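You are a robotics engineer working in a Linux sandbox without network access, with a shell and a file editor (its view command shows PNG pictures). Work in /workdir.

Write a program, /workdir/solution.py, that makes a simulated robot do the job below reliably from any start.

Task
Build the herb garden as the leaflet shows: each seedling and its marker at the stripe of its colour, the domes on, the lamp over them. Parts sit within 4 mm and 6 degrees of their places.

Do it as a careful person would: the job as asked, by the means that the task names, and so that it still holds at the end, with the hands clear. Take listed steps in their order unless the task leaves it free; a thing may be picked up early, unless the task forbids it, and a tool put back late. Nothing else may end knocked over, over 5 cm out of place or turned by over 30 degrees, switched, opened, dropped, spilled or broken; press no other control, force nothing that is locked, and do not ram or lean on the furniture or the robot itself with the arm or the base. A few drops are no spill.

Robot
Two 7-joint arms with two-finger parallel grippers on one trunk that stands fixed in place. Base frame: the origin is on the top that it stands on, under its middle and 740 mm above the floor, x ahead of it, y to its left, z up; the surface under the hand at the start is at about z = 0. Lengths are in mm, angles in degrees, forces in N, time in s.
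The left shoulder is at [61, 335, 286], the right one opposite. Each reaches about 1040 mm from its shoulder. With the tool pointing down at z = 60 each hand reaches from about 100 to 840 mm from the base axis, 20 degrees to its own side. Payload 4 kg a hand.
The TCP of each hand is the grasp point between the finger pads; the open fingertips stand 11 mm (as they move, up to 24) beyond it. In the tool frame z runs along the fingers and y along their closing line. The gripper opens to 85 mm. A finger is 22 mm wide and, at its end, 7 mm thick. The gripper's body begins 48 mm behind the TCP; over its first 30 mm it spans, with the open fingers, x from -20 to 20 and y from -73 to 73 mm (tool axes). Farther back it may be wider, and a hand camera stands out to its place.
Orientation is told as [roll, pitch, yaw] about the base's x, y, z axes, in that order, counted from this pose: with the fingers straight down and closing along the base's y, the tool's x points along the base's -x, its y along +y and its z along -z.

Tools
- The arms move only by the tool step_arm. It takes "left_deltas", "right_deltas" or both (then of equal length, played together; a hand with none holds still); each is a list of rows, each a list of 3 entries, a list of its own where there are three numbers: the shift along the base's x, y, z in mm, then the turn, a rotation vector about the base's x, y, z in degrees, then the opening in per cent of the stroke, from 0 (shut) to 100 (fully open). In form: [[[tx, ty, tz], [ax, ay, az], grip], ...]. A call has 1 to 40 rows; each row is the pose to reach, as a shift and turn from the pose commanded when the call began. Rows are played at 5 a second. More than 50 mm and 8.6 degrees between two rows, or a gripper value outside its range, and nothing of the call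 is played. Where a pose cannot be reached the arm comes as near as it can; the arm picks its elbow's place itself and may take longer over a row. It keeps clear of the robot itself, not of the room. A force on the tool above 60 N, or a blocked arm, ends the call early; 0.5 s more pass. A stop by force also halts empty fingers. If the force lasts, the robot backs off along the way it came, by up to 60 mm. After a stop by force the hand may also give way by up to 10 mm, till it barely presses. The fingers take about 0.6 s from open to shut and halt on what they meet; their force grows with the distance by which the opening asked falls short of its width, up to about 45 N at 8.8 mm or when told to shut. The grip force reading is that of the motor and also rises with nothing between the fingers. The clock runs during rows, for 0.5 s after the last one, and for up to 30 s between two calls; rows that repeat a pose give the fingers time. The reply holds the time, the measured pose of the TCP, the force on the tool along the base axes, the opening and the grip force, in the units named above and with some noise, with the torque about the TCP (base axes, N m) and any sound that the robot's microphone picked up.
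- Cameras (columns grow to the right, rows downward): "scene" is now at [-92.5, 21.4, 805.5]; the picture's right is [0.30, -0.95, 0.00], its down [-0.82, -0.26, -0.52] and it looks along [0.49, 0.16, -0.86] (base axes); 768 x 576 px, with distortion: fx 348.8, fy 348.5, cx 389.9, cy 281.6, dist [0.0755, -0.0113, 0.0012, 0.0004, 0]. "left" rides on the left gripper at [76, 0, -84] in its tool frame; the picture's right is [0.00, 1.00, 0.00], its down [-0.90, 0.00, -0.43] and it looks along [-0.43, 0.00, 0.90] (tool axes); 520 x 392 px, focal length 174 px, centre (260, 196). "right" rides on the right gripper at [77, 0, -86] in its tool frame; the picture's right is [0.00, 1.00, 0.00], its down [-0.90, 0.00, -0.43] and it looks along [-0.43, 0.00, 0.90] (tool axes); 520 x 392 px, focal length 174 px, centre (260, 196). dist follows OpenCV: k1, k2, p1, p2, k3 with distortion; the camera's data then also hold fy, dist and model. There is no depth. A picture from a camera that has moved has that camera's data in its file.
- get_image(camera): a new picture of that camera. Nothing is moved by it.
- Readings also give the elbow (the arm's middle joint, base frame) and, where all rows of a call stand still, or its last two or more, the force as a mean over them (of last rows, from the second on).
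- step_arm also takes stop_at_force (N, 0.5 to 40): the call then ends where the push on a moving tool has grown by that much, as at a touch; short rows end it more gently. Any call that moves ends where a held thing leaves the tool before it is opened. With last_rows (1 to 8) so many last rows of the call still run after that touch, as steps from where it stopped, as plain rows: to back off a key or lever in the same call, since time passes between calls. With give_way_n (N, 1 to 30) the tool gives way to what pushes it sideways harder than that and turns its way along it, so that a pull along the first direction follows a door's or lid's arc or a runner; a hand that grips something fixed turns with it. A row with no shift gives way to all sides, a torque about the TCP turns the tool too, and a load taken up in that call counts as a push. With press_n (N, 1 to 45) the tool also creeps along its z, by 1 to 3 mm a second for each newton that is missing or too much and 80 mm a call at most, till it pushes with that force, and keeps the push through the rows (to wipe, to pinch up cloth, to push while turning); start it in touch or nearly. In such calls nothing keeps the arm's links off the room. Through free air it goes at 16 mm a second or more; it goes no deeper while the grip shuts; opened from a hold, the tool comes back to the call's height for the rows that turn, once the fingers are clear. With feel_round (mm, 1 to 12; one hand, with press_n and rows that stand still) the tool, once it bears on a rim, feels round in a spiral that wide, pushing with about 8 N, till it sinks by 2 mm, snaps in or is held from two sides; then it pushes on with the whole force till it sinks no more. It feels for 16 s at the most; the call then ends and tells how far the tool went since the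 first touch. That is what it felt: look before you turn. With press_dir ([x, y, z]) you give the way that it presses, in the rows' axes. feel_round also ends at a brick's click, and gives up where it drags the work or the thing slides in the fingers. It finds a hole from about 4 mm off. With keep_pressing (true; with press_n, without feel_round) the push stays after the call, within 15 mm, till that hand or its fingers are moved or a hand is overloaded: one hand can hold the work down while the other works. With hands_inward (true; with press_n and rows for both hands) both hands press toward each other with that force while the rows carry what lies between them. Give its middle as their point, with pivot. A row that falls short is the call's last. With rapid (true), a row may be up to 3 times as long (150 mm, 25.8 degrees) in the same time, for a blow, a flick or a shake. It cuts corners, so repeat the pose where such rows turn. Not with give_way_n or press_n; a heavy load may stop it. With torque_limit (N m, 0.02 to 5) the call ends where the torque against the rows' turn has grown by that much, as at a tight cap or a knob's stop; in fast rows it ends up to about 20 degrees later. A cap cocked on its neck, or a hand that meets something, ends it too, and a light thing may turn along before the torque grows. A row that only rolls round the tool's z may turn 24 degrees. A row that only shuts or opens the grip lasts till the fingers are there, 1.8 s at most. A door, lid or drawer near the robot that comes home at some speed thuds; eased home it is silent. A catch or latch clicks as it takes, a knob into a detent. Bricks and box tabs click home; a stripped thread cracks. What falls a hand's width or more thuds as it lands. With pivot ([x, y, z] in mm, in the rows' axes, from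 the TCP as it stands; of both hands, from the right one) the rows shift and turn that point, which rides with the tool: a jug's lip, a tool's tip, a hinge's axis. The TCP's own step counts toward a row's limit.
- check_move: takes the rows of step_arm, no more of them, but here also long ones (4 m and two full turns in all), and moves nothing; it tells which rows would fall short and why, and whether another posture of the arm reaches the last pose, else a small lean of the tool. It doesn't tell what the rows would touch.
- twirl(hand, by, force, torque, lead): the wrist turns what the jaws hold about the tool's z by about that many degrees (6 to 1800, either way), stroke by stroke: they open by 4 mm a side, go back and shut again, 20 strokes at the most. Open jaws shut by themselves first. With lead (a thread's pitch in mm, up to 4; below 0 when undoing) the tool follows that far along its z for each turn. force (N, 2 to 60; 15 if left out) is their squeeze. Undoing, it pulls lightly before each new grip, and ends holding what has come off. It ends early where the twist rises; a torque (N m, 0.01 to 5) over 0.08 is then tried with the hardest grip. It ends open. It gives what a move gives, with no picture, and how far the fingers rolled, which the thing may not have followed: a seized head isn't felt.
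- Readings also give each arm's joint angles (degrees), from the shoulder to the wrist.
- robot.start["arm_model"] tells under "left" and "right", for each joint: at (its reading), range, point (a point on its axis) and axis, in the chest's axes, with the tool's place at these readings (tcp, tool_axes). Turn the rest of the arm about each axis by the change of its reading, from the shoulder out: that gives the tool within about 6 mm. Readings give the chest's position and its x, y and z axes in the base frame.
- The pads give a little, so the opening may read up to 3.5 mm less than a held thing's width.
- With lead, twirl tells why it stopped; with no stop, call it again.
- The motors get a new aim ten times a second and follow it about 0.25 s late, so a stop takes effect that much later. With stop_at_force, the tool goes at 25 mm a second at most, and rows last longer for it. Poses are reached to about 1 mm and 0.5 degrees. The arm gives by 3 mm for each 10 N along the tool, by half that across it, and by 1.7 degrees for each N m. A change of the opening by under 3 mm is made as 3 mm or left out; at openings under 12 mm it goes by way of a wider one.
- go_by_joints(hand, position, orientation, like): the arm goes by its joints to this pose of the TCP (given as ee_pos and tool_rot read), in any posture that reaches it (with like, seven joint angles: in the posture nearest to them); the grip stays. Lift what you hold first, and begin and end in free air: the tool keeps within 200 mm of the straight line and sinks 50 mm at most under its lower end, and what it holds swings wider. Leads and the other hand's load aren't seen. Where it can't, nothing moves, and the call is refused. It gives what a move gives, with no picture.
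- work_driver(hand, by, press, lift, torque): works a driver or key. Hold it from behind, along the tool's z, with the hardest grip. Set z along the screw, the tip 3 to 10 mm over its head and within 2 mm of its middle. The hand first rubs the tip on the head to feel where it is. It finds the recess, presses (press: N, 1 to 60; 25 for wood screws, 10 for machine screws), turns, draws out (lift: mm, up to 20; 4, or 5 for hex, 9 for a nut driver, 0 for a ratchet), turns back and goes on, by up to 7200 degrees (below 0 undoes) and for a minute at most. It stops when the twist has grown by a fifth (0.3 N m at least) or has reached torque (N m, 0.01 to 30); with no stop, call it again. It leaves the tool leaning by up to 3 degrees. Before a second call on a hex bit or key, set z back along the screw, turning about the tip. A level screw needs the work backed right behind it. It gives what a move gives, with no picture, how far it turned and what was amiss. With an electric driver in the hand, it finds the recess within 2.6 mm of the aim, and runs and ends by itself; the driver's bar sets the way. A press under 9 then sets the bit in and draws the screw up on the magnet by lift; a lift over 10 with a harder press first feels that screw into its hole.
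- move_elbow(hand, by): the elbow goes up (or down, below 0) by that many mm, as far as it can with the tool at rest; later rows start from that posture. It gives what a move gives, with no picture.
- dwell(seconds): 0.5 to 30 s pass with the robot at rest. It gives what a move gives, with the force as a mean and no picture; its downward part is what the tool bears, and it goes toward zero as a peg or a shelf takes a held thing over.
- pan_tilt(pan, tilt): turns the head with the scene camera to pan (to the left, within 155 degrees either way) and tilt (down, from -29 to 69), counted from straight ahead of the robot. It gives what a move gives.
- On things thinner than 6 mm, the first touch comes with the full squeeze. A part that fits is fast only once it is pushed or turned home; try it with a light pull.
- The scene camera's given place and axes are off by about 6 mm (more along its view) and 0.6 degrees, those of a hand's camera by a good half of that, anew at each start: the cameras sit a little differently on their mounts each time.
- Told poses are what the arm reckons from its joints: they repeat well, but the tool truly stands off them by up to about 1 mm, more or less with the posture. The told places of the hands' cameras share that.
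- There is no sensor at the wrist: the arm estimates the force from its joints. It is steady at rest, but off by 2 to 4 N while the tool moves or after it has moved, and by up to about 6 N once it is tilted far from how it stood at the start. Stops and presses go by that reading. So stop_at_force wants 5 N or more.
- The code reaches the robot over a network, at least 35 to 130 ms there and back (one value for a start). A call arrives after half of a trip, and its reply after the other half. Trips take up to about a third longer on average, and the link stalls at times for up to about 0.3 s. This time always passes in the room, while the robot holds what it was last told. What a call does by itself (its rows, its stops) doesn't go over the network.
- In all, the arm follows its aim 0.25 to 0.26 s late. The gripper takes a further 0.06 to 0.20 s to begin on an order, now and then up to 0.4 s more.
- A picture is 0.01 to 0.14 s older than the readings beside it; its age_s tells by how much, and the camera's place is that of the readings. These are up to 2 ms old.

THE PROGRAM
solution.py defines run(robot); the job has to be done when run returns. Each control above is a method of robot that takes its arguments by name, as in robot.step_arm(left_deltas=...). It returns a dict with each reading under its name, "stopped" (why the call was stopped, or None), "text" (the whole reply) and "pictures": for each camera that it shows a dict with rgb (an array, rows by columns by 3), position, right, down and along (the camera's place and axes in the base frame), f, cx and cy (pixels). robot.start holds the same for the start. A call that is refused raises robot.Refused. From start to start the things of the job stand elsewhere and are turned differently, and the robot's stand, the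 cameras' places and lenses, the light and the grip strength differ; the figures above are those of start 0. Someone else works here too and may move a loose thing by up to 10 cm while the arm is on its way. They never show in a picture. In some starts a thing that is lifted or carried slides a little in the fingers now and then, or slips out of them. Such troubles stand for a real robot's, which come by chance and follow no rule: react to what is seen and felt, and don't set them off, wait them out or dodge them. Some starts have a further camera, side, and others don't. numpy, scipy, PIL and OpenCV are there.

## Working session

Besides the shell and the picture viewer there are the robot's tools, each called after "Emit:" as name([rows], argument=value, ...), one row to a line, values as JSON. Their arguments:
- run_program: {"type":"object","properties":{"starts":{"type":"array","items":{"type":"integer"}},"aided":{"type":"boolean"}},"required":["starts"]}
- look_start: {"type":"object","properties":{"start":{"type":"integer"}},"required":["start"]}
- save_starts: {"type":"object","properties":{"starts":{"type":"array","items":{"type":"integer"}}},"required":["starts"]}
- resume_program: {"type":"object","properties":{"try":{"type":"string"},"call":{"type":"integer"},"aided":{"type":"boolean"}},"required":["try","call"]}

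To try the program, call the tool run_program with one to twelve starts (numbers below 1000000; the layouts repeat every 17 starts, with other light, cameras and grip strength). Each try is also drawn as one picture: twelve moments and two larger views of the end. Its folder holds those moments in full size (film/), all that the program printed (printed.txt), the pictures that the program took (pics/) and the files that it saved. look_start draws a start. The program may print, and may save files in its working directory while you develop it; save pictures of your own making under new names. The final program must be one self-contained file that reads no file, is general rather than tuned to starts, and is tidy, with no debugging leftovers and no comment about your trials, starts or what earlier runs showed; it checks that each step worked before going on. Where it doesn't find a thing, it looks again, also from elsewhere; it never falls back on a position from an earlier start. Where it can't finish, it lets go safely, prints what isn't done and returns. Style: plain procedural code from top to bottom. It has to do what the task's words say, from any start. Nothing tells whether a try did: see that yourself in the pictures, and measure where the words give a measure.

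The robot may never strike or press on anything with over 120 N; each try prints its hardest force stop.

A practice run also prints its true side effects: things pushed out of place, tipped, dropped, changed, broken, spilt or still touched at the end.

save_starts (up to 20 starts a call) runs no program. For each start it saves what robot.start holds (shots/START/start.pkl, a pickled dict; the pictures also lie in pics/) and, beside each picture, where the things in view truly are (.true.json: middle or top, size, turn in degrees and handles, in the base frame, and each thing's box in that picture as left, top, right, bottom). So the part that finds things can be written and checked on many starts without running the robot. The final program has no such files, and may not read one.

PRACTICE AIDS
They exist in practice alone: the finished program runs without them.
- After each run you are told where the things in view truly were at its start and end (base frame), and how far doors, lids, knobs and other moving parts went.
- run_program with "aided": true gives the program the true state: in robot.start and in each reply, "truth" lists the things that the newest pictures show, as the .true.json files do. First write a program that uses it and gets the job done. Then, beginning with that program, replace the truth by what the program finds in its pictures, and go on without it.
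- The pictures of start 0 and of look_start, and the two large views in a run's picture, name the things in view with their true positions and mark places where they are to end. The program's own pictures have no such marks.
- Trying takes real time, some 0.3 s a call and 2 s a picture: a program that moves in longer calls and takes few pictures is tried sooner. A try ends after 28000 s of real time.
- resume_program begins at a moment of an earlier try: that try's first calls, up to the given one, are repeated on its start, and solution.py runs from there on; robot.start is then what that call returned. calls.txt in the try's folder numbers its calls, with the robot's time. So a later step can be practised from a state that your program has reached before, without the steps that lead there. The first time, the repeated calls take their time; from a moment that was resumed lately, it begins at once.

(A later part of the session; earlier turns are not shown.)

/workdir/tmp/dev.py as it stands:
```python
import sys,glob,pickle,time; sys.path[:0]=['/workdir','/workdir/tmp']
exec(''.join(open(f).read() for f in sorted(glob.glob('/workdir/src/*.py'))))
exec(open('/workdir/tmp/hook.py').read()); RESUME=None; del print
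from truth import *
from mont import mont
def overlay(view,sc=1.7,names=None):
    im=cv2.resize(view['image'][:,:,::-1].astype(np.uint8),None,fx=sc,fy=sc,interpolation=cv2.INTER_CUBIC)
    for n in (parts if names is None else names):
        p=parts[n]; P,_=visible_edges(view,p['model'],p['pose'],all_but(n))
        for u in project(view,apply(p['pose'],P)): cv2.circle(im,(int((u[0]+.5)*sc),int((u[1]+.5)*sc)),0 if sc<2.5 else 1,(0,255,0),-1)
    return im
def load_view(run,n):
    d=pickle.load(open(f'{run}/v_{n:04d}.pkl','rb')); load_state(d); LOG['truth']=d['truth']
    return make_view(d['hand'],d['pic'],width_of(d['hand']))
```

```bash
cd /workdir && cat src/c_vision.py
```

```text
# ---------------------------------------------------------------- pictures

ROWS = 300          # farther down, a hand's picture shows only the gripper
HAIR = np.array([0.5, 0.5])


def classify(image):
    """Masks of the materials, from each pixel's colour relative to the table's."""
    logs = np.log(cv2.GaussianBlur(image, (0, 0), 0.7) + 6)
    tints = np.stack([logs[..., 0] - logs[..., 1], logs[..., 2] - logs[..., 1], logs.mean(2)], -1)
    red, blue = tints[::2, ::2, 0], tints[::2, ::2, 1]
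    brown = (red > 0.17) & (red < 0.44) & (abs(blue + 0.75 * red) < 0.12)
    table = np.median(tints[::2, ::2][brown], 0) if brown.sum() > 500 else np.array([0.3, -0.22, 4.5])
    a, b, light = np.moveaxis(tints - table, -1, 0)
    c = b + 0.75 * a
    return {"table": (a > -0.17) & (a < 0.12) & (c > -0.11) & (c < 0.14) & (light < 0.65) & (light > -1.),
            "wood": (a > -0.18) & (a < 0.15) & (c < -0.11) & (b > -0.58) & (b < -0.06),
            "clay": (a > 0.12) & (b < -0.3 * a), "orange": (a > 0.06) & (b < -0.11),
            "red": (a > 0.2) & (b > -0.3 * a), "purple": (b > 0.32) & (a > -0.2),
            "yellow": (b < -0.5) & (a > -0.25) & (a < 0.1), "green": (a < -0.3) & (b > -0.13) & (b < 0.11),
            "white": (a > -0.42) & (a < -0.14) & (b > 0.08) & (light > 0.45),
            "clear": (a > -0.45) & (a < -0.19) & (b > 0.09) & (b < 0.32) & (light > -0.1)}


def told_camera(picture):
    T = np.eye(4)
    T[:3] = np.array([picture["right"], picture["down"], picture["along"], picture["position"]]).T
    return T


def make_view(hand, picture, width):
    image = picture["rgb"][:ROWS].astype(np.float32)
    told = told_camera(picture)
    view = dict(hand=hand, image=image, told=told, f=picture["f"], tool=told @ state["tool_in_camera"][hand],
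                centre=np.array([picture["cx"], picture["cy"]]) - HAIR, masks=classify(image))
    fingers = np.zeros(image.shape[:2], np.uint8)
    for span in sum(finger_spans(width), []):
        fill(fingers, project(view, apply(view["tool"], list(itertools.product(*span)))), 1)
    view["clear"] = cv2.dilate(fingers, disc(2 if state["calibrated"] else 8)) == 0
    return view


def camera(view):
    return view["told"] @ state["mount"][view["hand"]]


def project(view, points):
    C = camera(view)
    local = (points - C[:3, 3]) @ C[:3, :3]
    return local[:, :2] / np.maximum(local[:, 2:], 5.) * view["f"] + view["centre"]


def rays_of(view, pixels):
    return unit(np.c_[(pixels - view["centre"]) / view["f"], np.ones(len(pixels))]) @ camera(view)[:3, :3].T


def on_level(view, rays, z):
    """Where rays from the camera meet the level z."""
    eye = camera(view)[:3, 3]
    return eye + rays * (z - eye[2]) / np.minimum(rays[:, 2:], -0.05)


def lookup(mask, pixels):
    """A mask's values at these pixels; false outside the picture."""
    u, v = np.round(pixels).astype(int).T
    inside = (u >= 2) & (v >= 2) & (u < mask.shape[1] - 2) & (v < mask.shape[0] - 2)
    return inside & mask[v * inside, u * inside]


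def disc(radius):
    return cv2.getStructuringElement(cv2.MORPH_ELLIPSE, (2 * radius + 1, 2 * radius + 1))


def fill(canvas, pixels, value):
    hull = cv2.convexHull(np.round(np.clip(pixels, -3000, 3000) * 8).astype(np.int32))
    cv2.fillConvexPoly(canvas, hull, int(value), shift=3)


def paint(view, model, T, canvas, corner=(0, 0), scale=1.):
    """Draw each piece's number, counted from 1, the nearest last."""
    eye = apply(inverse(T), camera(view)[:3, 3])
    order = sorted(range(len(model)), key=lambda i: ("planes" not in model[i], -norm(model[i]["middle"] - eye)))
    for i in order:
        if "planes" in model[i] or (model[i]["colour"] and eye[2] > model[i]["middle"][2]):
            fill(canvas, (project(view, apply(T, model[i]["corners"])) + HAIR) / scale - HAIR - corner, i + 1)
    return canvas


def silhouettes(view, names):
    canvas = np.zeros(view["clear"].shape, np.uint8)
    for name in names:
        paint(view, parts[name]["model"], parts[name]["pose"], canvas)
    return canvas > 0


# ---------------------------------------------------------------- fitting a model to edges

def outline(model, eye):
    """Points and directions of the edges that face an eye given in the model's frame."""
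    rows = np.vstack([piece["edges"] for piece in model if piece["edges"] is not None])
    points, along, a, b, rounding = rows[:, :3], rows[:, 3:6], rows[:, 6:9], rows[:, 9:12], rows[:, 12:]
    sight = unit(eye - points)
    front_a, front_b = (sight * a).sum(1) > 0, (sight * b).sum(1) > 0
    shown = np.where(rounding[:, 0] > 0, front_a != front_b, front_a | front_b)
    out = unit(np.cross(along, sight))
    out *= np.sign((out * (a + b)).sum(1))[:, None]
    points, along = [(points + out * rounding)[shown]], [along[shown]]
    for piece in model:
        if "profile" not in piece or piece["edges"] is None:
            continue
        offset = eye - piece["foot"]
        for (r0, z0), (r1, z1) in zip(piece["profile"], piece["profile"][1:]):
            cosine = (r0 + (r1 - r0) * (offset[2] - z0) / (z1 - z0)) / max(norm(offset[:2]), 1e-6)
            for angle in np.arctan2(offset[1], offset[0]) + np.array([-1, 1]) * np.arccos(np.clip(cosine, -1, 1)):
                if abs(cosine) < 1:
                    ends = [piece["foot"] + [r * np.cos(angle), r * np.sin(angle), z] for r, z in ((r0, z0), (r1, z1))]
                    points.append(stations(*ends))
                    along.append(np.tile(unit(ends[1] - ends[0]), (len(points[-1]), 1)))
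    return np.vstack(points), np.vstack(along)


def depths(points, eye, model, T, shrink=0.):
    """How far the rays from an eye through these points run before they enter a solid of a model."""
    back = inverse(T)
    sights, eye, nearest = unit(points - eye) @ T[:3, :3], apply(back, eye), np.full(len(points), np.inf)
    for piece in solids(model):
        near = np.flatnonzero(norm(np.cross(sights, piece["middle"] - eye)) < piece["radius"] + 2)
        if len(near):
            normals, offsets = piece["planes"][:, :3], piece["planes"][:, 3] + shrink
            rates = sights[near] @ normals.T
            crossing = -(normals @ eye + offsets) / np.where(abs(rates) < 1e-9, 1e-9, rates)
            enters = np.where(rates <= -1e-9, crossing, 0.).max(1)
            leaves = np.where(rates > -1e-9, crossing, np.inf).min(1)
            nearest[near] = np.minimum(nearest[near], np.where(enters < leaves, enters, np.inf))
    return nearest


def in_sight(view, points, others):
    """Which points are in the picture and hidden neither by the fingers nor by these parts."""
    C = camera(view)
    shown = lookup(view["clear"], project(view, points)) & ((points - C[:3, 3]) @ C[:3, 2] > 25)
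    for name in others:
        part, left = parts[name], points[shown]
        shrink = -1.5 if part["on"] in HANDS else 0.3
        shown[shown] = depths(left, C[:3, 3], part["model"], part["pose"], shrink) > norm(left - C[:3, 3])
    return shown


def visible_edges(view, model, T, others):
    """The model's edge points that the view should show, and their directions, in the model's frame."""
    eye = camera(view)[:3, 3]
    points, along = outline(model, apply(inverse(T), eye))
    world = apply(T, points)
    keep = in_sight(view, world, others) & (depths(world, eye, model, T, 0.4) > norm(world - eye))
    return points[keep], along[keep]


def probe(view, model, T, others, reach):
    """For each visible edge point: its pixel, its normal there and the contrast along that normal."""
    points, along = visible_edges(view, model, T, others)
    if len(points) < 8:
        return None
    world, C = apply(T, points), camera(view)
    pixels = project(view, world)
    tangents = project(view, apply(T, points + along * 0.1)) - pixels
    weights = np.minimum(norm(tangents) * 20, 1.)
    tangents = unit(tangents)
    normals = tangents[:, ::-1] * [1, -1]
    local = (world - C[:3, 3]) @ C[:3, :3]
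    slopes = np.c_[normals, -(normals * local[:, :2]).sum(1) / local[:, 2]] * view["f"] / local[:, 2:] @ C[:3, :3].T
    steps = np.arange(-reach - 1, reach + 1.1, 0.5)
    colours = 0.
    for side in (-1, 0, 1):
        grid = ((pixels + side * tangents)[:, None] + normals[:, None] * steps[:, None]).astype(np.float32)
        colours += cv2.remap(view["image"], grid, None, cv2.INTER_CUBIC, borderMode=cv2.BORDER_REPLICATE) / 3
    colours = colours @ model[0].get("channels", np.eye(3))
    return dict(points=points, world=world, pixels=pixels, normals=normals, slopes=slopes, weights=weights,
                steps=steps[1:-1], contrast=norm(colours[:, 2:] - colours[:, :-2]))


def jacobian(edges, F):
    """How far each edge point moves along its normal, in pixels, for a twist in frame F."""
    turning = np.cross(edges["world"] - F[:3, 3], edges["slopes"]) * np.pi / 180
    return np.c_[edges["slopes"] @ F[:3, :3], turning @ F[:3, :3]]


def nearest_edges(edges, reach):
    """The offset of the best contrast peak near each point, and how much it counts."""
    contrast, steps = edges["contrast"], edges["steps"]
    left, mid, right = contrast[:, :-2], contrast[:, 1:-1], contrast[:, 2:]
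    merit = np.sqrt(mid) * (mid >= left) * (mid > right) * np.exp(-(steps[1:-1] / reach) ** 2)
    rows, best = np.arange(len(merit)), merit.argmax(1)
    a, b, c = left[rows, best], mid[rows, best], right[rows, best]
    offsets = steps[best + 1] + 0.25 * np.clip((a - c) / np.minimum(a - 2 * b + c, -1e-6), -1, 1)
    return offsets, (merit.max(1) > 0) * b ** 4 / (b ** 4 + 9. ** 4)


def best_jump(edges, J, spread):
    """Of many twists within the spread, the one that lays the most points on edges."""
    strength = ndimage.gaussian_filter1d(edges["contrast"] ** 2 / (edges["contrast"] ** 2 + 25. ** 2), 1., axis=1)
    some = np.arange(0, len(J), 1 + len(J) // 300)
    draws, best = np.random.default_rng(0).normal(size=(900, 6)), np.zeros(6)
    draws[0] = 0
    for scale in (1., 0.35):
        tried = best + draws * scale
        index = np.clip(np.round(((tried * spread) @ J[some].T - edges["steps"][0]) * 2), 0, strength.shape[1] - 1)
        merit = strength[some, index.astype(int)] @ edges["weights"][some] / edges["weights"][some].sum()
        best = tried[np.argmax(merit - 0.004 * (tried ** 2).sum(1))]
    return best * spread


def fit(view, model, start, spread, others=(), frame=None):
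    """The pose that lays a model on the picture's edges.

    spread: how far the start pose may be off, as three shifts and three turns in the axes of frame.
    The result's support is the share of the visible edge points that found an edge.
    """
    F = pose(*start[:3, 3]) if frame is None else frame
    spread, T, step = np.array(spread, float), start, np.zeros(6)
    edges = probe(view, model, T, others, 12)
    if edges:
        step = best_jump(edges, jacobian(edges, F), spread)
    for reach in (2.5, 1.5, 1.5, 1.):
        T = F @ twist(step) @ inverse(F) @ start
        edges = probe(view, model, T, others, 3)
        if edges is None:
            return dict(pose=start, support=0., count=0)
        J = jacobian(edges, F @ twist(np.r_[step[:3], 0., 0., 0.]))
        offsets, found = nearest_edges(edges, reach)
        change = np.zeros(6)
        for _ in range(4):
            misses = offsets - J @ change
            weights = edges["weights"] * found / (1 + (misses / (0.35 * reach)) ** 2) / 0.6 ** 2
            H = (J.T * weights) @ J + np.diag(spread ** -2.)
            change = np.linalg.solve(H, (J.T * weights) @ offsets - step / spread ** 2)
        step = step + change
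    support = np.average(found * (abs(misses) < 0.7), weights=edges["weights"])
    return dict(pose=F @ twist(step) @ inverse(F) @ start, support=support, count=edges["weights"].sum(),
                points=edges["points"], normals=edges["normals"], slopes=edges["slopes"], weights=weights,
                pixels=edges["pixels"] + edges["normals"] * offsets[:, None])


def colour_share(view, model, T, others=()):
    """The share of the model's main colour where the view should show it."""
    canvas, colour, C = paint(view, model, T, np.zeros(view["clear"].shape, np.uint8)), model[0]["colour"], camera(view)
    pixels = np.argwhere(np.isin(canvas, [i + 1 for i, piece in enumerate(model) if piece["colour"] == colour]))
    pixels = pixels[::1 + len(pixels) // 500, ::-1]
    rays = rays_of(view, pixels)
    reach = depths(C[:3, 3] + rays, C[:3, 3], model, T)
    points = C[:3, 3] + rays * np.minimum(reach, 2000.)[:, None]
    shown = np.isfinite(reach) & in_sight(view, points, others)
    return lookup(view["masks"][colour], pixels[shown]).mean() if shown.any() else 0.


def all_but(name):
    return [other for other in parts if other != name]


def carried():
    return [name for name, part in parts.items() if part["on"] in HANDS]


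def top(name):
    return max(apply(parts[name]["pose"], piece["corners"])[:, 2].max() for piece in parts[name]["model"])


# ---------------------------------------------------------------- searching a picture

def corners_of(model):
    return np.vstack([piece["corners"] for piece in solids(model)])


def match(view, model, T, masks, leeway):
    """Slide the model's coloured silhouette over the picture; the best score and the pose there."""
    corners = apply(T, corners_of(model))
    pixels, middle = project(view, corners), apply(T, model[0]["middle"])
    size = np.ptp(pixels, axis=0).max()
    level = int(np.clip(np.log2(size / 36), 0, 2))
    scale = 2 ** level
    corner = np.floor(pixels.min(0) / scale).astype(int) - 4
    width, height = np.ceil(pixels.max(0) / scale).astype(int) + 5 - corner
    if size > 600:
        return 0., T
    canvas = paint(view, model, T, np.zeros((height, width), np.uint8), corner, scale)
    colours = np.array([None] + [piece["colour"] for piece in model])[canvas]
    solid = (canvas > 0).astype(np.uint8)
    around = (cv2.dilate(solid, disc(3)) > cv2.dilate(solid, disc(1))) | (colours == "other")
    present = [colour for colour in masks if (colours == colour).sum() > 3]
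    if model[0]["colour"] not in present:
        return 0., T
    pad = int(leeway * view["f"] / norm(middle - camera(view)[:3, 3]) / scale) + 2
    scores = 0.
    for colour in present:
        inside = colours == colour
        kernel = (inside / inside.sum() - around / around.sum()).astype(np.float32) / len(present)
        shift = np.array([[1., 0., pad - corner[0]], [0., 1., pad - corner[1]]])
        patch = cv2.warpAffine(masks[colour][level], shift, (width + 2 * pad, height + 2 * pad))
        scores = scores + cv2.matchTemplate(patch, kernel, cv2.TM_CCORR)
    _, score, _, place = cv2.minMaxLoc(scores)
    ray = rays_of(view, project(view, middle[None]) + (np.array(place) - pad) * scale)
    return score, displaced(T, on_level(view, ray, middle[2])[0] - middle)


def pyramids(view, model, ignore=False):
    """The masks of the model's colours at three scales."""
    masks = {}
    for colour in {piece["colour"] for piece in model} & set(view["masks"]):
        mask = (view["masks"][colour] & view["clear"] & np.logical_not(ignore)).astype(np.float32)
        masks[colour] = [cv2.resize(mask, None, fx=k, fy=k, interpolation=cv2.INTER_AREA) for k in (1, 0.5, 0.25)]
    return masks


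def search(view, model, stances, turns, ignore, most, around=None):
    """Poses at which the picture may show the model, best first.

    stances: how the model may rest at the origin; turns: in how many directions each is tried;
    ignore: pixels that other parts explain; around: a point and a radius that limit the search.
    """
    masks = pyramids(view, model, ignore)
    hub, cell = model[0]["middle"] if len(model) < 5 else corners_of(model).mean(0), 40. + 30 * (turns > 1)
    spots = np.argwhere(cv2.erode(masks[model[0]["colour"]][0], np.ones((2, 2)))[::2, ::2] > 0)[:, ::-1] * 2.
    rays = rays_of(view, spots)
    ground = on_level(view, rays[rays[:, 2] < -0.45], apply(stances[0], hub)[2])[:, :2]
    ground = ground[off_table(ground) < 0]
    if around:
        ground = ground[norm(ground - around[0][:2]) < around[1]]
    cells, index, counts = np.unique(np.floor(ground / cell), axis=0, return_inverse=True, return_counts=True)
    found = []
    for i in np.flatnonzero(counts >= 3):
        seed = ground[index.ravel() == i].mean(0)
        for stance, turn in itertools.product(stances, np.arange(turns) * 360. / turns):
            T = pose(yaw=turn) @ stance
            T[:2, 3] += seed - apply(T, hub)[:2]
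            found.append(match(view, model, T, masks, cell * 0.7))
    best = []
    for score, T in sorted(found, key=lambda item: -item[0]):
        if score < 0.2 or len(best) == most:
            break
        if not any(alike(model, T, other, turns) for _, other in best):
            best.append((score, T))
    for spin in (180. / turns, 90. / turns, 45. / turns) if turns > 1 else (0.,):
        best = [max((match(view, model, turned_about(T, hub, spin * k), masks, 12.) for k in {0, -bool(spin), bool(spin)}),
                    key=lambda item: item[0]) for _, T in best]
    return sorted((item for item in best if item[0] > 0.3), key=lambda item: -item[0])


def turned_about(T, hub, angle):
    about = pose(*apply(T, hub))
    return about @ pose(yaw=angle) @ inverse(about) @ T


def alike(model, A, B, turns):
    middle = corners_of(model).mean(0)
    return norm(apply(A, middle) - apply(B, middle)) < 25 and (turns == 1 or norm(difference(A, B)[3:]) < 40)


# ---------------------------------------------------------------- the map of free space

CELL = 15.
GRID_CORNER, GRID_SHAPE = np.array([-240., -1080., 0.]), (82, 145, 21)
GRID = GRID_CORNER + CELL * np.indices(GRID_SHAPE).reshape(3, -1).T


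def carve(view):
    """Mark as free all space through which the view sees the table or a known part."""
    C = camera(view)
    known = cv2.dilate(silhouettes(view, parts).astype(np.uint8), disc(2)) > 0
    known &= cv2.dilate(silhouettes(view, carried()).astype(np.uint8), disc(4)) == 0
    for key, mask in (("bare", view["masks"]["table"]), ("free", view["masks"]["table"] | known)):
        mask = cv2.morphologyEx((mask & view["clear"]).astype(np.uint8), cv2.MORPH_CLOSE, disc(1))
        left = np.flatnonzero(~state[key] & ((GRID[:, 2] == 0) | (key == "free")))
        left = left[((GRID[left] - C[:3, 3]) @ C[:3, 2] > 20) & (unit(GRID[left] - C[:3, 3])[:, 2] < -0.4)]
        state[key][left] = lookup(cv2.morphologyEx(mask, cv2.MORPH_OPEN, disc(3)) > 0, project(view, GRID[left]))
    bare = ndimage.binary_opening(state["bare"].reshape(GRID_SHAPE)[:, :, 0], iterations=2)
    labels, count = ndimage.label(ndimage.binary_dilation(bare, iterations=3))
    if count:
        table = bare & (labels == 1 + np.argmax(np.bincount(labels.ravel())[1:]))
        state["table"] = table_sides(GRID_CORNER[:2] + CELL * np.argwhere(table))
    state["clutter"] = None


def table_sides(seen):
    """The sides of the rectangle that these points fill; stray patches at its far sides are cut off."""
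    sides = ConvexHull(cv2.boxPoints(cv2.minAreaRect(seen.astype(np.float32)))).equations
    for side in sides:
        strips = np.bincount(np.round(-(seen @ side[:2] + side[2]) / CELL).astype(int))
        side[2] += CELL * np.argmax(strips > 0.25 * strips.max()) * (side[0] > -0.5)
    return sides


def off_table(points, walls=False):
    """How far points lie outside the table as far as it was seen; with walls, the robot's side is open."""
    sides = state["table"][state["table"][:, 0] > -0.5] if walls else state["table"]
    return (points[:, :2] @ sides[:, :2].T + sides[:, 2]).max(1)


def clutter_distance(points):
    """How far points are from things on the table that are no part of the kit."""
    if state["clutter"] is None:
        filled = (~state["free"] & (off_table(GRID) < -CELL)).reshape(GRID_SHAPE)
        filled[:, :, 0] = ndimage.binary_opening(filled[:, :, 0], np.ones((2, 2)))
        for z in range(1, GRID_SHAPE[2]):
            filled[:, :, z] &= ndimage.binary_dilation(filled[:, :, z - 1]) if z % 2 else filled[:, :, z - 1]
        state["clutter"] = (ndimage.distance_transform_edt(~filled) - 0.5) * CELL
    index = (points - GRID_CORNER) / CELL
    above = np.maximum(index[:, 2] - GRID_SHAPE[2] + 1, 0) * CELL
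    return ndimage.map_coordinates(state["clutter"], index.T, order=1, mode="nearest") + above


# ---------------------------------------------------------------- taking stock

ROUND = ["pot", "dome", "float"] + [herb + " seedling" for herb in HERBS]
WANTED = {"tank": 1, "deck": 1, "full rack": 1, "lamp": 1, "pot": 3, "dome": 3, "float": 1}
WANTED.update({herb + " seedling": 1 for herb in HERBS})
FROM_AFAR = (5., 5., 6., 0.3, 0.3, 2.)


def share_in_sight(view, model, T, others):
    """How much of a model's outline the view shows."""
    whole = outline(model, apply(inverse(T), camera(view)[:3, 3]))[0]
    return in_sight(view, apply(T, whole), others).mean()


def evidence(views, model, T):
    """How strongly the views, taken together, speak for a model at this pose, and where they see it."""
    total, sightings = 0., []
    for view in views:
        if share_in_sight(view, model, T, parts) > 0.6:
            found = fit(view, model, T, FROM_AFAR, parts)
            merit = (found["support"] + match(view, model, found["pose"], pyramids(view, model), 3.)[0]) / 2
            total += max(merit - 0.47, -0.15)
            if merit > 0.53:
                sightings.append((view, found))
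    return total, sightings


def names_of(kind):
    return [kind] if WANTED[kind] == 1 else [f"{kind} {i + 1}" for i in range(WANTED[kind])]


def take_stock(views):
    """Search the views for the parts not yet known; every sighting is kept for the calibration."""
    for kind, wanted in WANTED.items():
        model, turns = MODELS[kind], 1 if kind in ROUND else 20
        names = [name for name in names_of(kind) if name not in parts]
        leads, weighed = [], []
        for view in views if names else []:
            if kind not in view.setdefault("leads", {}):
                view["leads"][kind] = search(view, model, [np.eye(4)], turns, silhouettes(view, parts), 2 + wanted)
            leads += view["leads"][kind]
        for _, T in sorted(leads, key=lambda item: -item[0]):
            taken = [other for _, other, _ in weighed] + [p["pose"] for p in parts.values() if p["model"] is model]
            if len(weighed) < 3 + wanted and not any(alike(model, T, other, turns) for other in taken):
                total, sightings = evidence(views, model, T)
                weighed.append((total, T, sightings))
        for name, (total, T, sightings) in zip(names, sorted(weighed, key=lambda item: -item[0])):
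            if total > 0.12 and sightings:
                parts[name] = dict(model=model, pose=T, on=None, sightings=sightings)


def adjust(views, tolerance):
    """Solve for the cameras' mounts and the parts' places from all sightings at once.

    A sighting that misses by much more than the tolerance, in pixels, counts for little.
    """
    names = [name for name in parts if parts[name].get("sightings")]
    slots = {key: 6 * i + np.arange(6) for i, key in enumerate(list(HANDS) + names + [id(view) for view in views])}
    spread = np.r_[[4., 4., 7., 0.35, 0.35, 0.35] * 2, [50., 50., 0.05, 0.01, 0.01, 20.] * len(names),
                   [0.4, 0.4, 0.4, 0.06, 0.06, 0.06] * len(views)]
    for _ in range(4):
        H, g = np.diag(spread ** -2.), np.zeros(len(spread))
        for hand in HANDS:
            g[slots[hand]] = -difference(np.eye(4), state["mount"][hand]) / spread[slots[hand]] ** 2
        for name in names:
            T = parts[name]["pose"]
            for view, found in parts[name]["sightings"]:
                edges = dict(found, world=apply(T, found["points"]))
                misses = ((found["pixels"] - project(view, edges["world"])) * found["normals"]).sum(1)
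                weights = found["weights"] / (1 + np.average(misses ** 2, weights=found["weights"]) / tolerance ** 2)
                by_camera = -jacobian(edges, camera(view))
                J = np.c_[jacobian(edges, T), by_camera, by_camera]
                index = np.r_[slots[name], slots[view["hand"]], slots[id(view)]]
                H[np.ix_(index, index)] += (J.T * weights) @ J
                g[index] += (J.T * weights) @ misses
        change = np.linalg.solve(H, g)
        for hand in HANDS:
            state["mount"][hand] = state["mount"][hand] @ twist(change[slots[hand]])
        for name in names:
            parts[name]["pose"] = parts[name]["pose"] @ twist(change[slots[name]])


def calibrate(views):
    """Find every part's edges in every view and adjust, more narrowly each time."""
    for spread, tolerance in ((FROM_AFAR, 2.), ((2., 2., 2., 0.2, 0.2, 0.6), 1.), ((0.7, 0.7, 0.7, 0.1, 0.1, 0.2), 0.7)):
        for name, part in parts.items():
            if "sightings" in part:
                fits = [(view, fit(view, part["model"], part["pose"], spread, all_but(name))) for view in views]
                part["sightings"] = [(view, found) for view, found in fits
                                     if found["support"] > 0.4 and found["count"] > 25]
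        adjust(views, tolerance)
```

```bash
cd /workdir && cat tmp/show.py; for s in 46 47 48 49 52 53 54 55 56 57; do echo -n "$s: "; awk '/^== /{if(n>1)printf "%s=%d ", name, n; name=$2" "($3=="call"?"":$3); n=0} /depth 0/{n++}' runs/021_start$s/log.txt; echo; done; awk '/^== lamp/,/^lamp: it/' runs/021_start53/log.txt | cut -c1-150 | grep -E "picture|held|rec (deck|post|lamp)|depth|grasp" | head -50
```

```text
exec(open('/workdir/tmp/dev.py').read())
# show.py run scale x0 y0 x1 y1 n n n ...  (n with suffix r = raw)
run=sys.argv[1]; sc=float(sys.argv[2]); x0,y0,x1,y1=[int(int(a)*sc) for a in sys.argv[3:7]]
ims=[]
for a in sys.argv[7:]:
    v=load_view(run,int(a.rstrip('r'))); im=overlay(v,sc,[] if a.endswith('r') else None)[y0:y1,x0:x1].copy()
    cv2.putText(im,a,(5,20),0,.7,(0,255,255),2); ims.append(im)
mont(ims,'tmp/a.png',max(1,min(len(ims),1700//(x1-x0))))
46: basil marker=2 thyme marker=2 
47: dome 2=2 lamp =7 
48: 
49: 
52: 
53: basil marker=2 lamp =4 
54: lamp =4 
55: 
56: 
57: dome 3=2 
    grasp lamp c4 left [-28, 498, 26, -61, 0, 0] at [-32, 0, 27] 0.6s
  #329 picture left
    rec lamp sp3.0 m0.88 s0.88 n141 d[0.2, -1.1, -0.6, 0.0, -0.0, 0.1]
    rec lamp sp3.0 m0.88 s0.88 n141 d[0.0, -0.0, -0.6, 0.0, -0.0, 0.0]
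  #332 picture left
    rec lamp sp3.0 m0.96 s0.96 n28 d[-0.4, 0.1, -0.5, -0.0, -0.0, -0.3]
  #337 picture left
    held lamp [0.99, 0.97, 0.5] d[-0.5, 1.2, 0.0, 0.1, 0.1, -0.3]
    rec deck sp3.0 m0.72 s0.72 n30 d[4.7, 0.4, -0.3, -0.0, 0.0, -0.9]
    rec post sp0.8 m0.96 s0.96 n34 d[-0.4, -0.2, 0.0, 0.4, -0.8, 0.3]
  #340 picture left
    held lamp [1.0, 1.0, 0.45] d[-0.6, 1.2, -0.1, 0.1, 0.0, -0.3]
    rec deck sp3.0 m0.81 s0.81 n39 d[1.5, 3.4, -0.4, -0.0, 0.0, 1.0]
    rec post sp0.8 m0.63 s0.63 n27 d[0.2, -1.0, -0.0, 0.2, -0.2, 0.1]
   depth 0 [ 0.8 -1.  19.  -0.1 -0.  -0.1] True
  #344 picture left
    held lamp [1.0, 1.0, 0.76] d[-0.6, 1.2, -0.8, 0.1, -0.3, -0.2]
    rec deck sp3.0 m0.59 s0.90 n63 d[0.0, 0.3, -0.3, 0.0, 0.0, -0.1]
    rec post sp0.8 m0.65 s0.65 n27 d[0.0, -0.5, -0.0, 0.0, -0.2, 0.1]
   depth 0 [ 0.2 -0.4 18.6 -0.2  0.2  0.2] True
  #348 picture left
    held lamp [0.99, 0.99, 0.45] d[-0.6, 1.2, -0.9, 0.1, -0.4, -0.2]
    rec deck sp3.0 m0.76 s0.91 n62 d[0.0, -0.4, -0.0, -0.0, 0.0, 0.1]
    rec post sp0.8 m0.84 s0.84 n27 d[-0.2, -0.1, -0.0, -0.1, -0.3, 0.2]
   depth 0 [-0.2  0.3 18.2 -0.1  0.  -0.1] True
  #352 picture left
    held lamp [0.93, 0.73, 0.63] d[-0.7, 1.1, -1.3, 0.1, -0.6, -0.2]
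    rec deck sp3.0 m0.55 s0.89 n60 d[-0.0, 0.1, -0.1, -0.0, 0.0, 0.0]
    rec post sp0.8 m0.84 s0.84 n35 d[-0.3, -0.4, -0.0, 0.3, -0.6, 0.3]
   depth 0 [ 0.6 -0.6 -1.5 -0.1  0.  -0.1] True
  #357 picture left
    rec deck sp3.0 m0.79 s0.79 n186 d[-5.5, -4.2, -0.0, -0.0, 0.0, -0.1]
    rec post sp0.8 m0.92 s0.92 n20 d[-0.4, 1.3, -0.0, -1.6, -0.4, -0.2]
    rec lamp sp2.0 m0.73 s0.73 n74 d[6.8, 1.9, -2.3, -1.5, 1.6, -0.9]
    rec lamp sp5.0 m0.93 s0.93 n81 d[7.2, 1.3, -5.0, -5.1, 1.6, -0.7]
  #359 picture left
    rec deck sp3.0 m0.97 s0.97 n95 d[-0.1, 0.2, 0.2, 0.0, -0.0, 0.1]
    rec post sp0.8 m0.00 s0.00 n0 d[0.0, 0.0, 0.0, 0.0, 0.0, 0.0]
    rec lamp sp2.0 m0.88 s0.88 n117 d[6.8, 1.4, -0.9, -4.4, 1.0, -1.1]
    rec lamp sp5.0 m0.88 s0.88 n112 d[7.8, 3.6, -9.3, -3.5, 2.6, -0.6]
  #361 picture left
    rec deck sp3.0 m0.95 s0.95 n227 d[-0.7, -0.6, -0.1, -0.0, 0.0, -0.0]
    rec post sp0.8 m0.00 s0.00 n0 d[0.0, 0.0, 0.0, 0.0, 0.0, 0.0]
    rec lamp sp2.0 m0.79 s0.79 n116 d[6.0, 1.8, -2.9, -0.5, 4.0, -0.4]
    rec lamp sp5.0 m0.92 s0.92 n102 d[7.8, 1.8, -2.9, -1.8, 1.3, -0.8]
```

```bash
cd /workdir && python3 tmp/show.py runs/021_start53 2 60 0 460 300 337r 340 357r 359r; cp tmp/a.png tmp/b.png; python3 tmp/show.py runs/021_start50 2 60 0 460 300 69r 69 72 83r
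```

```text
(no output)
```

View /workdir/tmp/b.png

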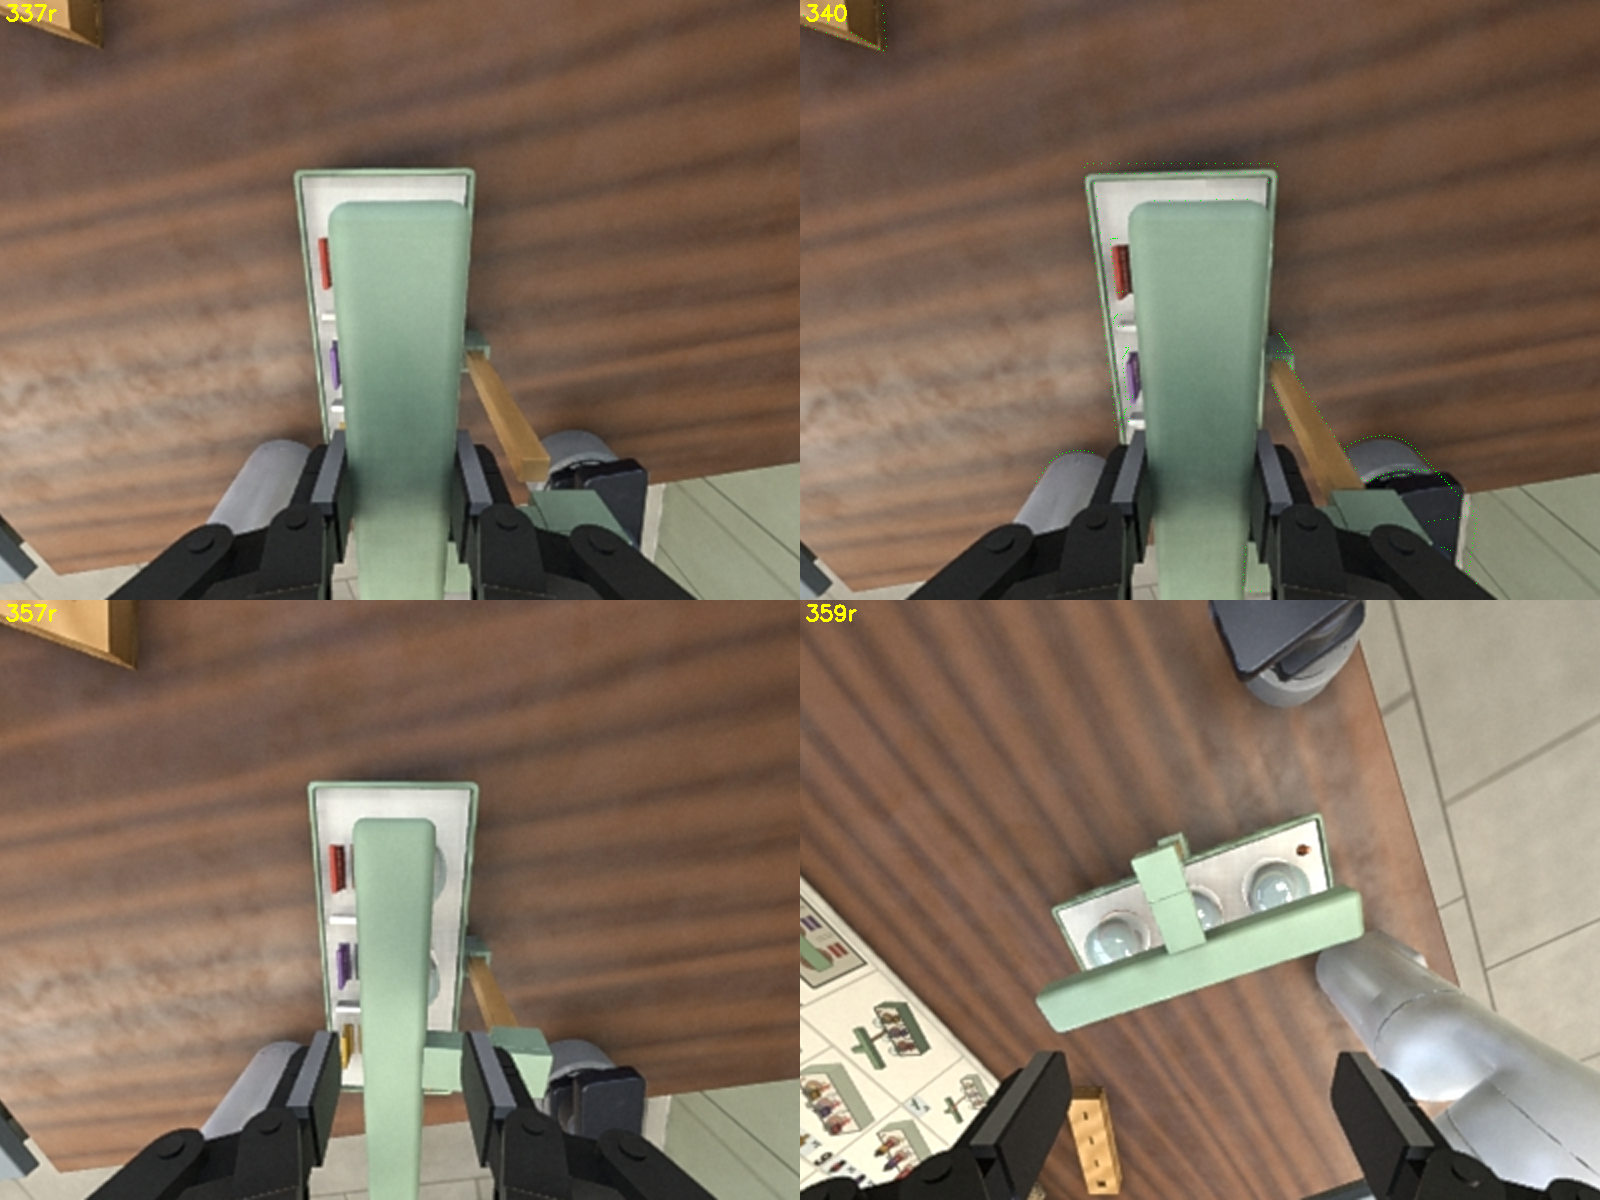

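View /workdir/tmp/a.png

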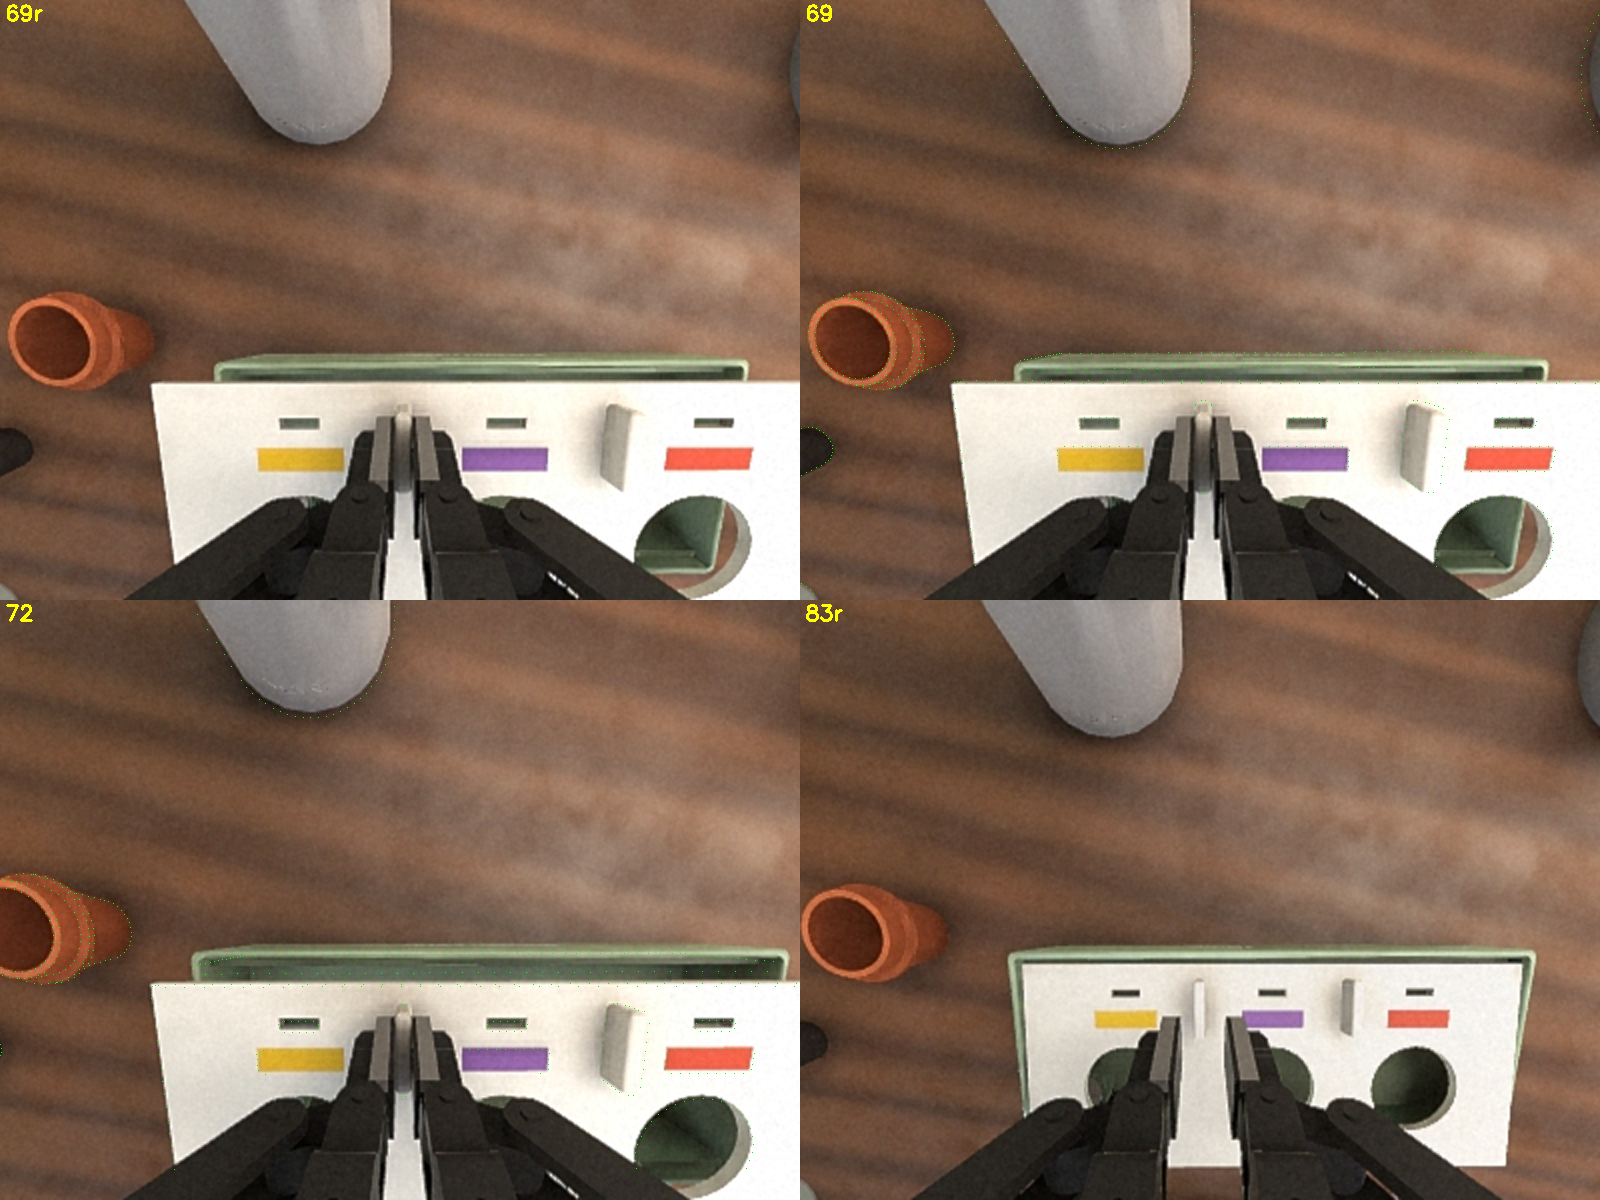

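```bash
cd /workdir && for s in 47 54; do echo "### $s"; awk '/^== lamp/,/^== inspect/' runs/021_start$s/log.txt | cut -c1-120 | grep -E "picture|held|rec (deck|post|lamp)|depth|grasp|^lamp" | grep -v picture | head -44; done; echo; awk '/^== deck/,/^== pot 1/' runs/021_start51/log.txt | cut -c1-120 | grep -E "held|rec (deck|tank)|depth|grasp"
```

```text
### 47
    grasp lamp c1 left [-26, 468, 28, 24, 0, 0] at [0, 62, 28] 0.2s
    rec lamp sp3.0 m0.95 s0.95 n102 d[0.2, 0.3, 0.4, 0.0, -0.0, 0.1]
    rec lamp sp3.0 m0.95 s0.95 n102 d[0.0, 0.0, 0.4, 0.0, -0.0, -0.0]
    rec lamp sp3.0 m0.98 s0.98 n84 d[0.6, 0.0, -0.1, -0.0, -0.0, -0.1]
    held lamp [1.0, 1.0, 1.0] d[-0.4, 0.1, -0.2, -0.0, 0.2, 0.0]
    rec deck sp3.0 m1.00 s1.00 n62 d[0.4, 0.6, 0.2, 0.0, -0.0, 0.0]
    rec post sp0.8 m0.93 s1.00 n26 d[-0.2, -0.2, -0.0, -0.0, -0.3, -0.0]
    held lamp [1.0, 1.0, 1.0] d[-0.4, 0.1, -0.2, 0.0, 0.2, -0.0]
    rec deck sp3.0 m1.00 s1.00 n87 d[-0.3, 0.0, 0.2, 0.0, -0.0, -0.2]
    rec post sp0.8 m0.97 s1.00 n26 d[-0.0, 0.1, -0.0, -0.1, -0.1, 0.0]
   depth 0 [ 0.2 -0.1 19.6  0.1  0.1  0.2] True
    held lamp [1.0, 1.0, 1.0] d[-0.4, 0.0, -0.2, 0.0, 0.3, -0.0]
    rec deck sp3.0 m1.00 s1.00 n77 d[0.1, -0.0, 0.3, 0.0, -0.0, 0.2]
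    rec post sp0.8 m0.95 s1.00 n26 d[-0.1, -0.0, -0.0, 0.0, -0.2, 0.0]
   depth 0 [ 0.5 -0.4 18.7 -0.5 -0.2  0.1] True
    held lamp [0.99, 0.99, 0.99] d[-0.4, 0.0, -0.2, 0.0, 0.3, -0.0]
    rec deck sp3.0 m1.00 s1.00 n72 d[0.1, -0.0, 0.2, 0.0, -0.0, -0.2]
    rec post sp0.8 m0.98 s1.00 n25 d[0.1, 0.2, 0.0, 0.0, 0.1, 0.0]
   depth 0 [ 0.6  0.2 19.9  0.2 -0.2 -0.3] True
    held lamp [1.0, 1.0, 1.0] d[-0.3, 0.1, -0.2, 0.0, 0.3, -0.0]
    rec deck sp3.0 m0.99 s0.99 n86 d[-0.2, -0.1, 0.3, 0.0, -0.0, 0.2]
    rec post sp0.8 m1.00 s1.00 n26 d[0.0, -0.2, 0.0, 0.0, 0.1, -0.0]
   depth 0 [ 0.1  0.3 19.4 -0.1  0.2  0.1] True
    held lamp [1.0, 1.0, 1.0] d[-0.4, 0.1, -0.2, 0.0, 0.2, 0.0]
    rec deck sp3.0 m1.00 s1.00 n74 d[0.1, -0.1, 0.3, 0.0, -0.0, -0.2]
    rec post sp0.8 m1.00 s1.00 n26 d[0.0, 0.1, 0.0, -0.0, 0.0, 0.0]
   depth 0 [-0.1 -0.8 19.6 -0.1  0.2  0.2] True
    held lamp [1.0, 1.0, 1.0] d[-0.5, 0.1, -0.1, 0.0, 0.2, 0.0]
    rec deck sp3.0 m1.00 s1.00 n61 d[0.6, -0.1, 0.3, 0.0, -0.0, 0.0]
    rec post sp0.8 m0.98 s1.00 n26 d[-0.0, -0.1, -0.0, -0.0, -0.0, -0.0]
   depth 0 [ 0.4  0.6 18.9  0.2 -0.3 -0.3] True
    held lamp [1.0, 1.0, 1.0] d[-0.4, 0.1, -0.1, 0.0, 0.3, 0.0]
    rec deck sp3.0 m1.00 s1.00 n97 d[-0.7, 0.3, 0.4, 0.0, -0.0, 0.0]
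    rec post sp0.8 m1.00 s1.00 n24 d[0.1, -0.0, 0.0, 0.0, 0.1, 0.2]
   depth 0 [-0.  -0.9 -0.1 -0.  -0.1  0. ] True
    rec deck sp3.0 m0.99 s0.99 n85 d[0.5, -0.2, 0.1, 0.0, -0.0, -0.1]
    rec post sp0.8 m0.94 s1.00 n15 d[-0.1, 0.1, -0.0, 0.0, -0.2, 0.0]
    rec lamp sp2.0 m0.93 s0.94 n83 d[-0.2, 0.2, -3.1, -0.6, -3.8, -0.5]
### 54
    grasp lamp c6 right [12, 428, 27, -105, 0, 0] at [32, 0, 27] 0.9s
    rec lamp sp3.0 m0.88 s0.88 n152 d[-0.2, -0.7, 0.1, 0.0, -0.0, -0.0]
    rec deck sp3.0 m0.86 s0.86 n88 d[-1.5, -1.7, 0.1, 0.0, 0.0, -0.3]
    rec lamp sp3.0 m0.89 s0.89 n152 d[-0.0, 0.0, 0.1, 0.0, -0.0, 0.0]
    rec lamp sp3.0 m0.78 s0.78 n26 d[1.6, -0.3, -0.0, -0.0, -0.0, 0.3]
    held lamp [0.88, 0.77, 0.91] d[-0.4, -0.9, -0.4, -0.1, 0.7, -0.1]
    rec deck sp3.0 m0.88 s0.88 n44 d[4.6, -0.6, 0.2, -0.0, 0.0, 1.7]
    rec post sp0.8 m0.55 s0.55 n34 d[-0.9, 1.3, -0.0, -0.9, -0.6, -0.1]
    held lamp [0.8, 0.84, 0.95] d[-0.4, 0.1, 0.0, -0.1, 0.8, -0.2]
    rec deck sp3.0 m0.85 s0.85 n55 d[1.3, 0.2, -0.1, -0.0, 0.0, 0.7]
    rec post sp0.8 m0.41 s0.41 n36 d[-0.9, 1.0, -0.0, -0.0, -0.2, -0.1]
   depth 0 [-0.1  0.8 -1.4 -0.1  0.4  0. ] True
    rec deck sp3.0 m0.63 s0.63 n186 d[-2.4, -0.3, 0.7, -0.0, 0.0, -1.2]
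    rec post sp0.8 m0.53 s0.53 n26 d[0.0, -0.0, -0.0, 0.8, 0.7, -0.0]
    rec lamp sp2.0 m0.95 s0.95 n94 d[1.0, -0.6, -5.7, 1.9, 4.0, -0.8]
    rec lamp sp5.0 m0.89 s0.89 n95 d[-0.2, -1.5, -7.3, 1.6, 3.3, -0.3]
    rec deck sp3.0 m0.96 s0.98 n230 d[-2.8, 0.2, 0.0, 0.0, 0.0, -0.9]
    rec post sp0.8 m0.00 s0.00 n0 d[0.0, 0.0, 0.0, 0.0, 0.0, 0.0]
    rec lamp sp2.0 m0.90 s0.96 n123 d[4.1, -0.6, -2.5, 2.5, 0.5, -0.2]
    rec lamp sp5.0 m0.91 s0.96 n122 d[4.0, -0.5, -2.8, 2.9, 0.6, -0.3]
    rec deck sp3.0 m1.00 s1.00 n38 d[-0.8, 0.8, 0.0, -0.0, 0.0, -0.1]
    rec post sp0.8 m0.00 s0.00 n0 d[0.0, 0.0, 0.0, 0.0, 0.0, 0.0]
    rec lamp sp2.0 m0.83 s0.93 n98 d[3.6, -1.7, -1.9, 1.3, 2.8, 0.1]
    rec lamp sp5.0 m0.83 s0.94 n100 d[3.4, -1.4, -2.1, 2.5, 4.7, 0.2]
lamp: it does not sit right
    grasp lamp c12 right [30, 242, 218, 127, -4, 0] at [0, 62, 28] 1.3s
    rec deck sp3.0 m0.91 s0.91 n145 d[0.4, -0.3, 0.0, 0.0, 0.0, -0.1]
    rec lamp sp0.8 m0.41 s0.92 n83 d[-0.5, 0.1, -0.3, -0.3, -0.4, 0.0]
    rec deck sp3.0 m0.92 s0.92 n144 d[0.0, -0.0, 0.0, 0.0, 0.0, -0.0]
    rec deck sp3.0 m0.93 s0.93 n110 d[-0.2, -0.3, 0.3, 0.0, 0.0, -0.1]
    rec lamp sp0.8 m0.44 s0.94 n83 d[-0.3, 0.3, 0.1, 0.4, 0.5, 0.1]
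    held lamp [0.99, 0.97, 0.97] d[0.5, -0.2, -1.2, -0.0, -0.1, 0.0]
    rec deck sp3.0 m1.00 s1.00 n90 d[0.2, -0.4, 0.0, -0.0, 0.0, 0.3]
    rec post sp0.8 m1.00 s1.00 n29 d[0.4, -0.0, -0.0, 0.3, 0.6, -0.0]
    held lamp [0.9, 0.97, 0.94] d[0.2, -0.1, -1.2, -0.0, -0.3, 0.0]
    rec deck sp3.0 m1.00 s1.00 n97 d[0.8, 0.2, 0.3, -0.0, 0.1, 0.0]
    rec post sp0.8 m1.00 s1.00 n28 d[0.1, 0.0, -0.0, 0.2, 0.1, -0.0]
   depth 0 [ 0.4  0.4 20.   0.1  0.1  0.1] True
    held lamp [0.87, 1.0, 0.97] d[0.3, -0.1, -1.2, 0.0, -0.2, -0.0]
    rec deck sp3.0 m1.00 s1.00 n61 d[-0.6, 0.2, 0.2, -0.0, 0.0, -0.1]
    rec post sp0.8 m1.00 s1.00 n27 d[0.0, -0.1, -0.0, 0.0, 0.1, 0.0]
   depth 0 [ 0.3  0.2 20.1  0.1  0.1  0. ] True
    held lamp [0.9, 1.0, 1.0] d[0.2, -0.1, -1.2, 0.0, -0.3, -0.0]
    rec deck sp3.0 m1.00 s1.00 n62 d[-0.3, 0.0, 0.2, -0.0, 0.0, -0.0]

    grasp deck c24 left [74, 312, 34, 4, 15, 0] at [40, -37, 34] 4.1s
    rec deck sp3.0 m0.96 s0.96 n464 d[0.1, -0.8, 0.5, -0.0, -0.0, 0.0]
    rec deck sp3.0 m0.96 s0.96 n464 d[-0.0, -0.0, 0.5, -0.0, -0.0, 0.0]
    rec deck sp3.0 m0.88 s0.95 n348 d[0.3, -0.0, 0.3, -0.0, 0.0, -0.1]
    held deck [0.51, 0.96, 0.97] d[4.1, -0.4, 4.9, 0.8, 7.3, -0.1] SLID
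    rec tank sp3.0 m0.81 s0.81 n96 d[0.5, 0.2, -0.7, -0.0, 0.0, -0.6]
    held deck [0.96, 0.96, 0.96] d[-0.0, -0.0, -0.1, 0.0, 0.0, 0.0]
    rec tank sp3.0 m0.76 s0.76 n95 d[0.5, -0.3, -1.1, -0.1, -0.0, 0.2]
   depth 0 [-1.  -0.8  3.2 -0.7 -0.  -0.1] True
    rec deck sp3.0 m0.60 s0.60 n409 d[0.6, 0.6, 2.3, 0.1, 0.0, 0.1]
    rec deck sp6.0 m0.67 s0.67 n446 d[-7.9, -1.2, 2.1, 0.1, 0.0, 0.1]
    rec deck sp3.0 m0.61 s0.61 n372 d[-0.3, -0.0, 0.4, 0.1, 0.1, 0.1]
    rec deck sp6.0 m0.24 s0.24 n374 d[7.1, 0.5, 1.9, 0.0, 0.0, 0.1]
    rec deck sp3.0 m0.31 s0.31 n321 d[-1.2, -0.8, 1.2, -0.0, 0.0, 0.2]
    rec deck sp6.0 m0.45 s0.45 n428 d[-5.4, -2.9, 1.0, 0.0, 0.0, 0.2]
    rec deck sp3.0 m0.48 s0.48 n371 d[-0.7, -0.2, 0.3, 0.1, 0.0, -0.3]
    rec tank sp0.8 m0.59 s0.59 n139 d[0.3, -2.8, 0.2, -0.1, -0.1, 0.6]
    rec deck sp2.0 m0.95 s0.95 n350 d[-0.5, 2.5, 3.2, 0.4, -4.8, -0.8]
```

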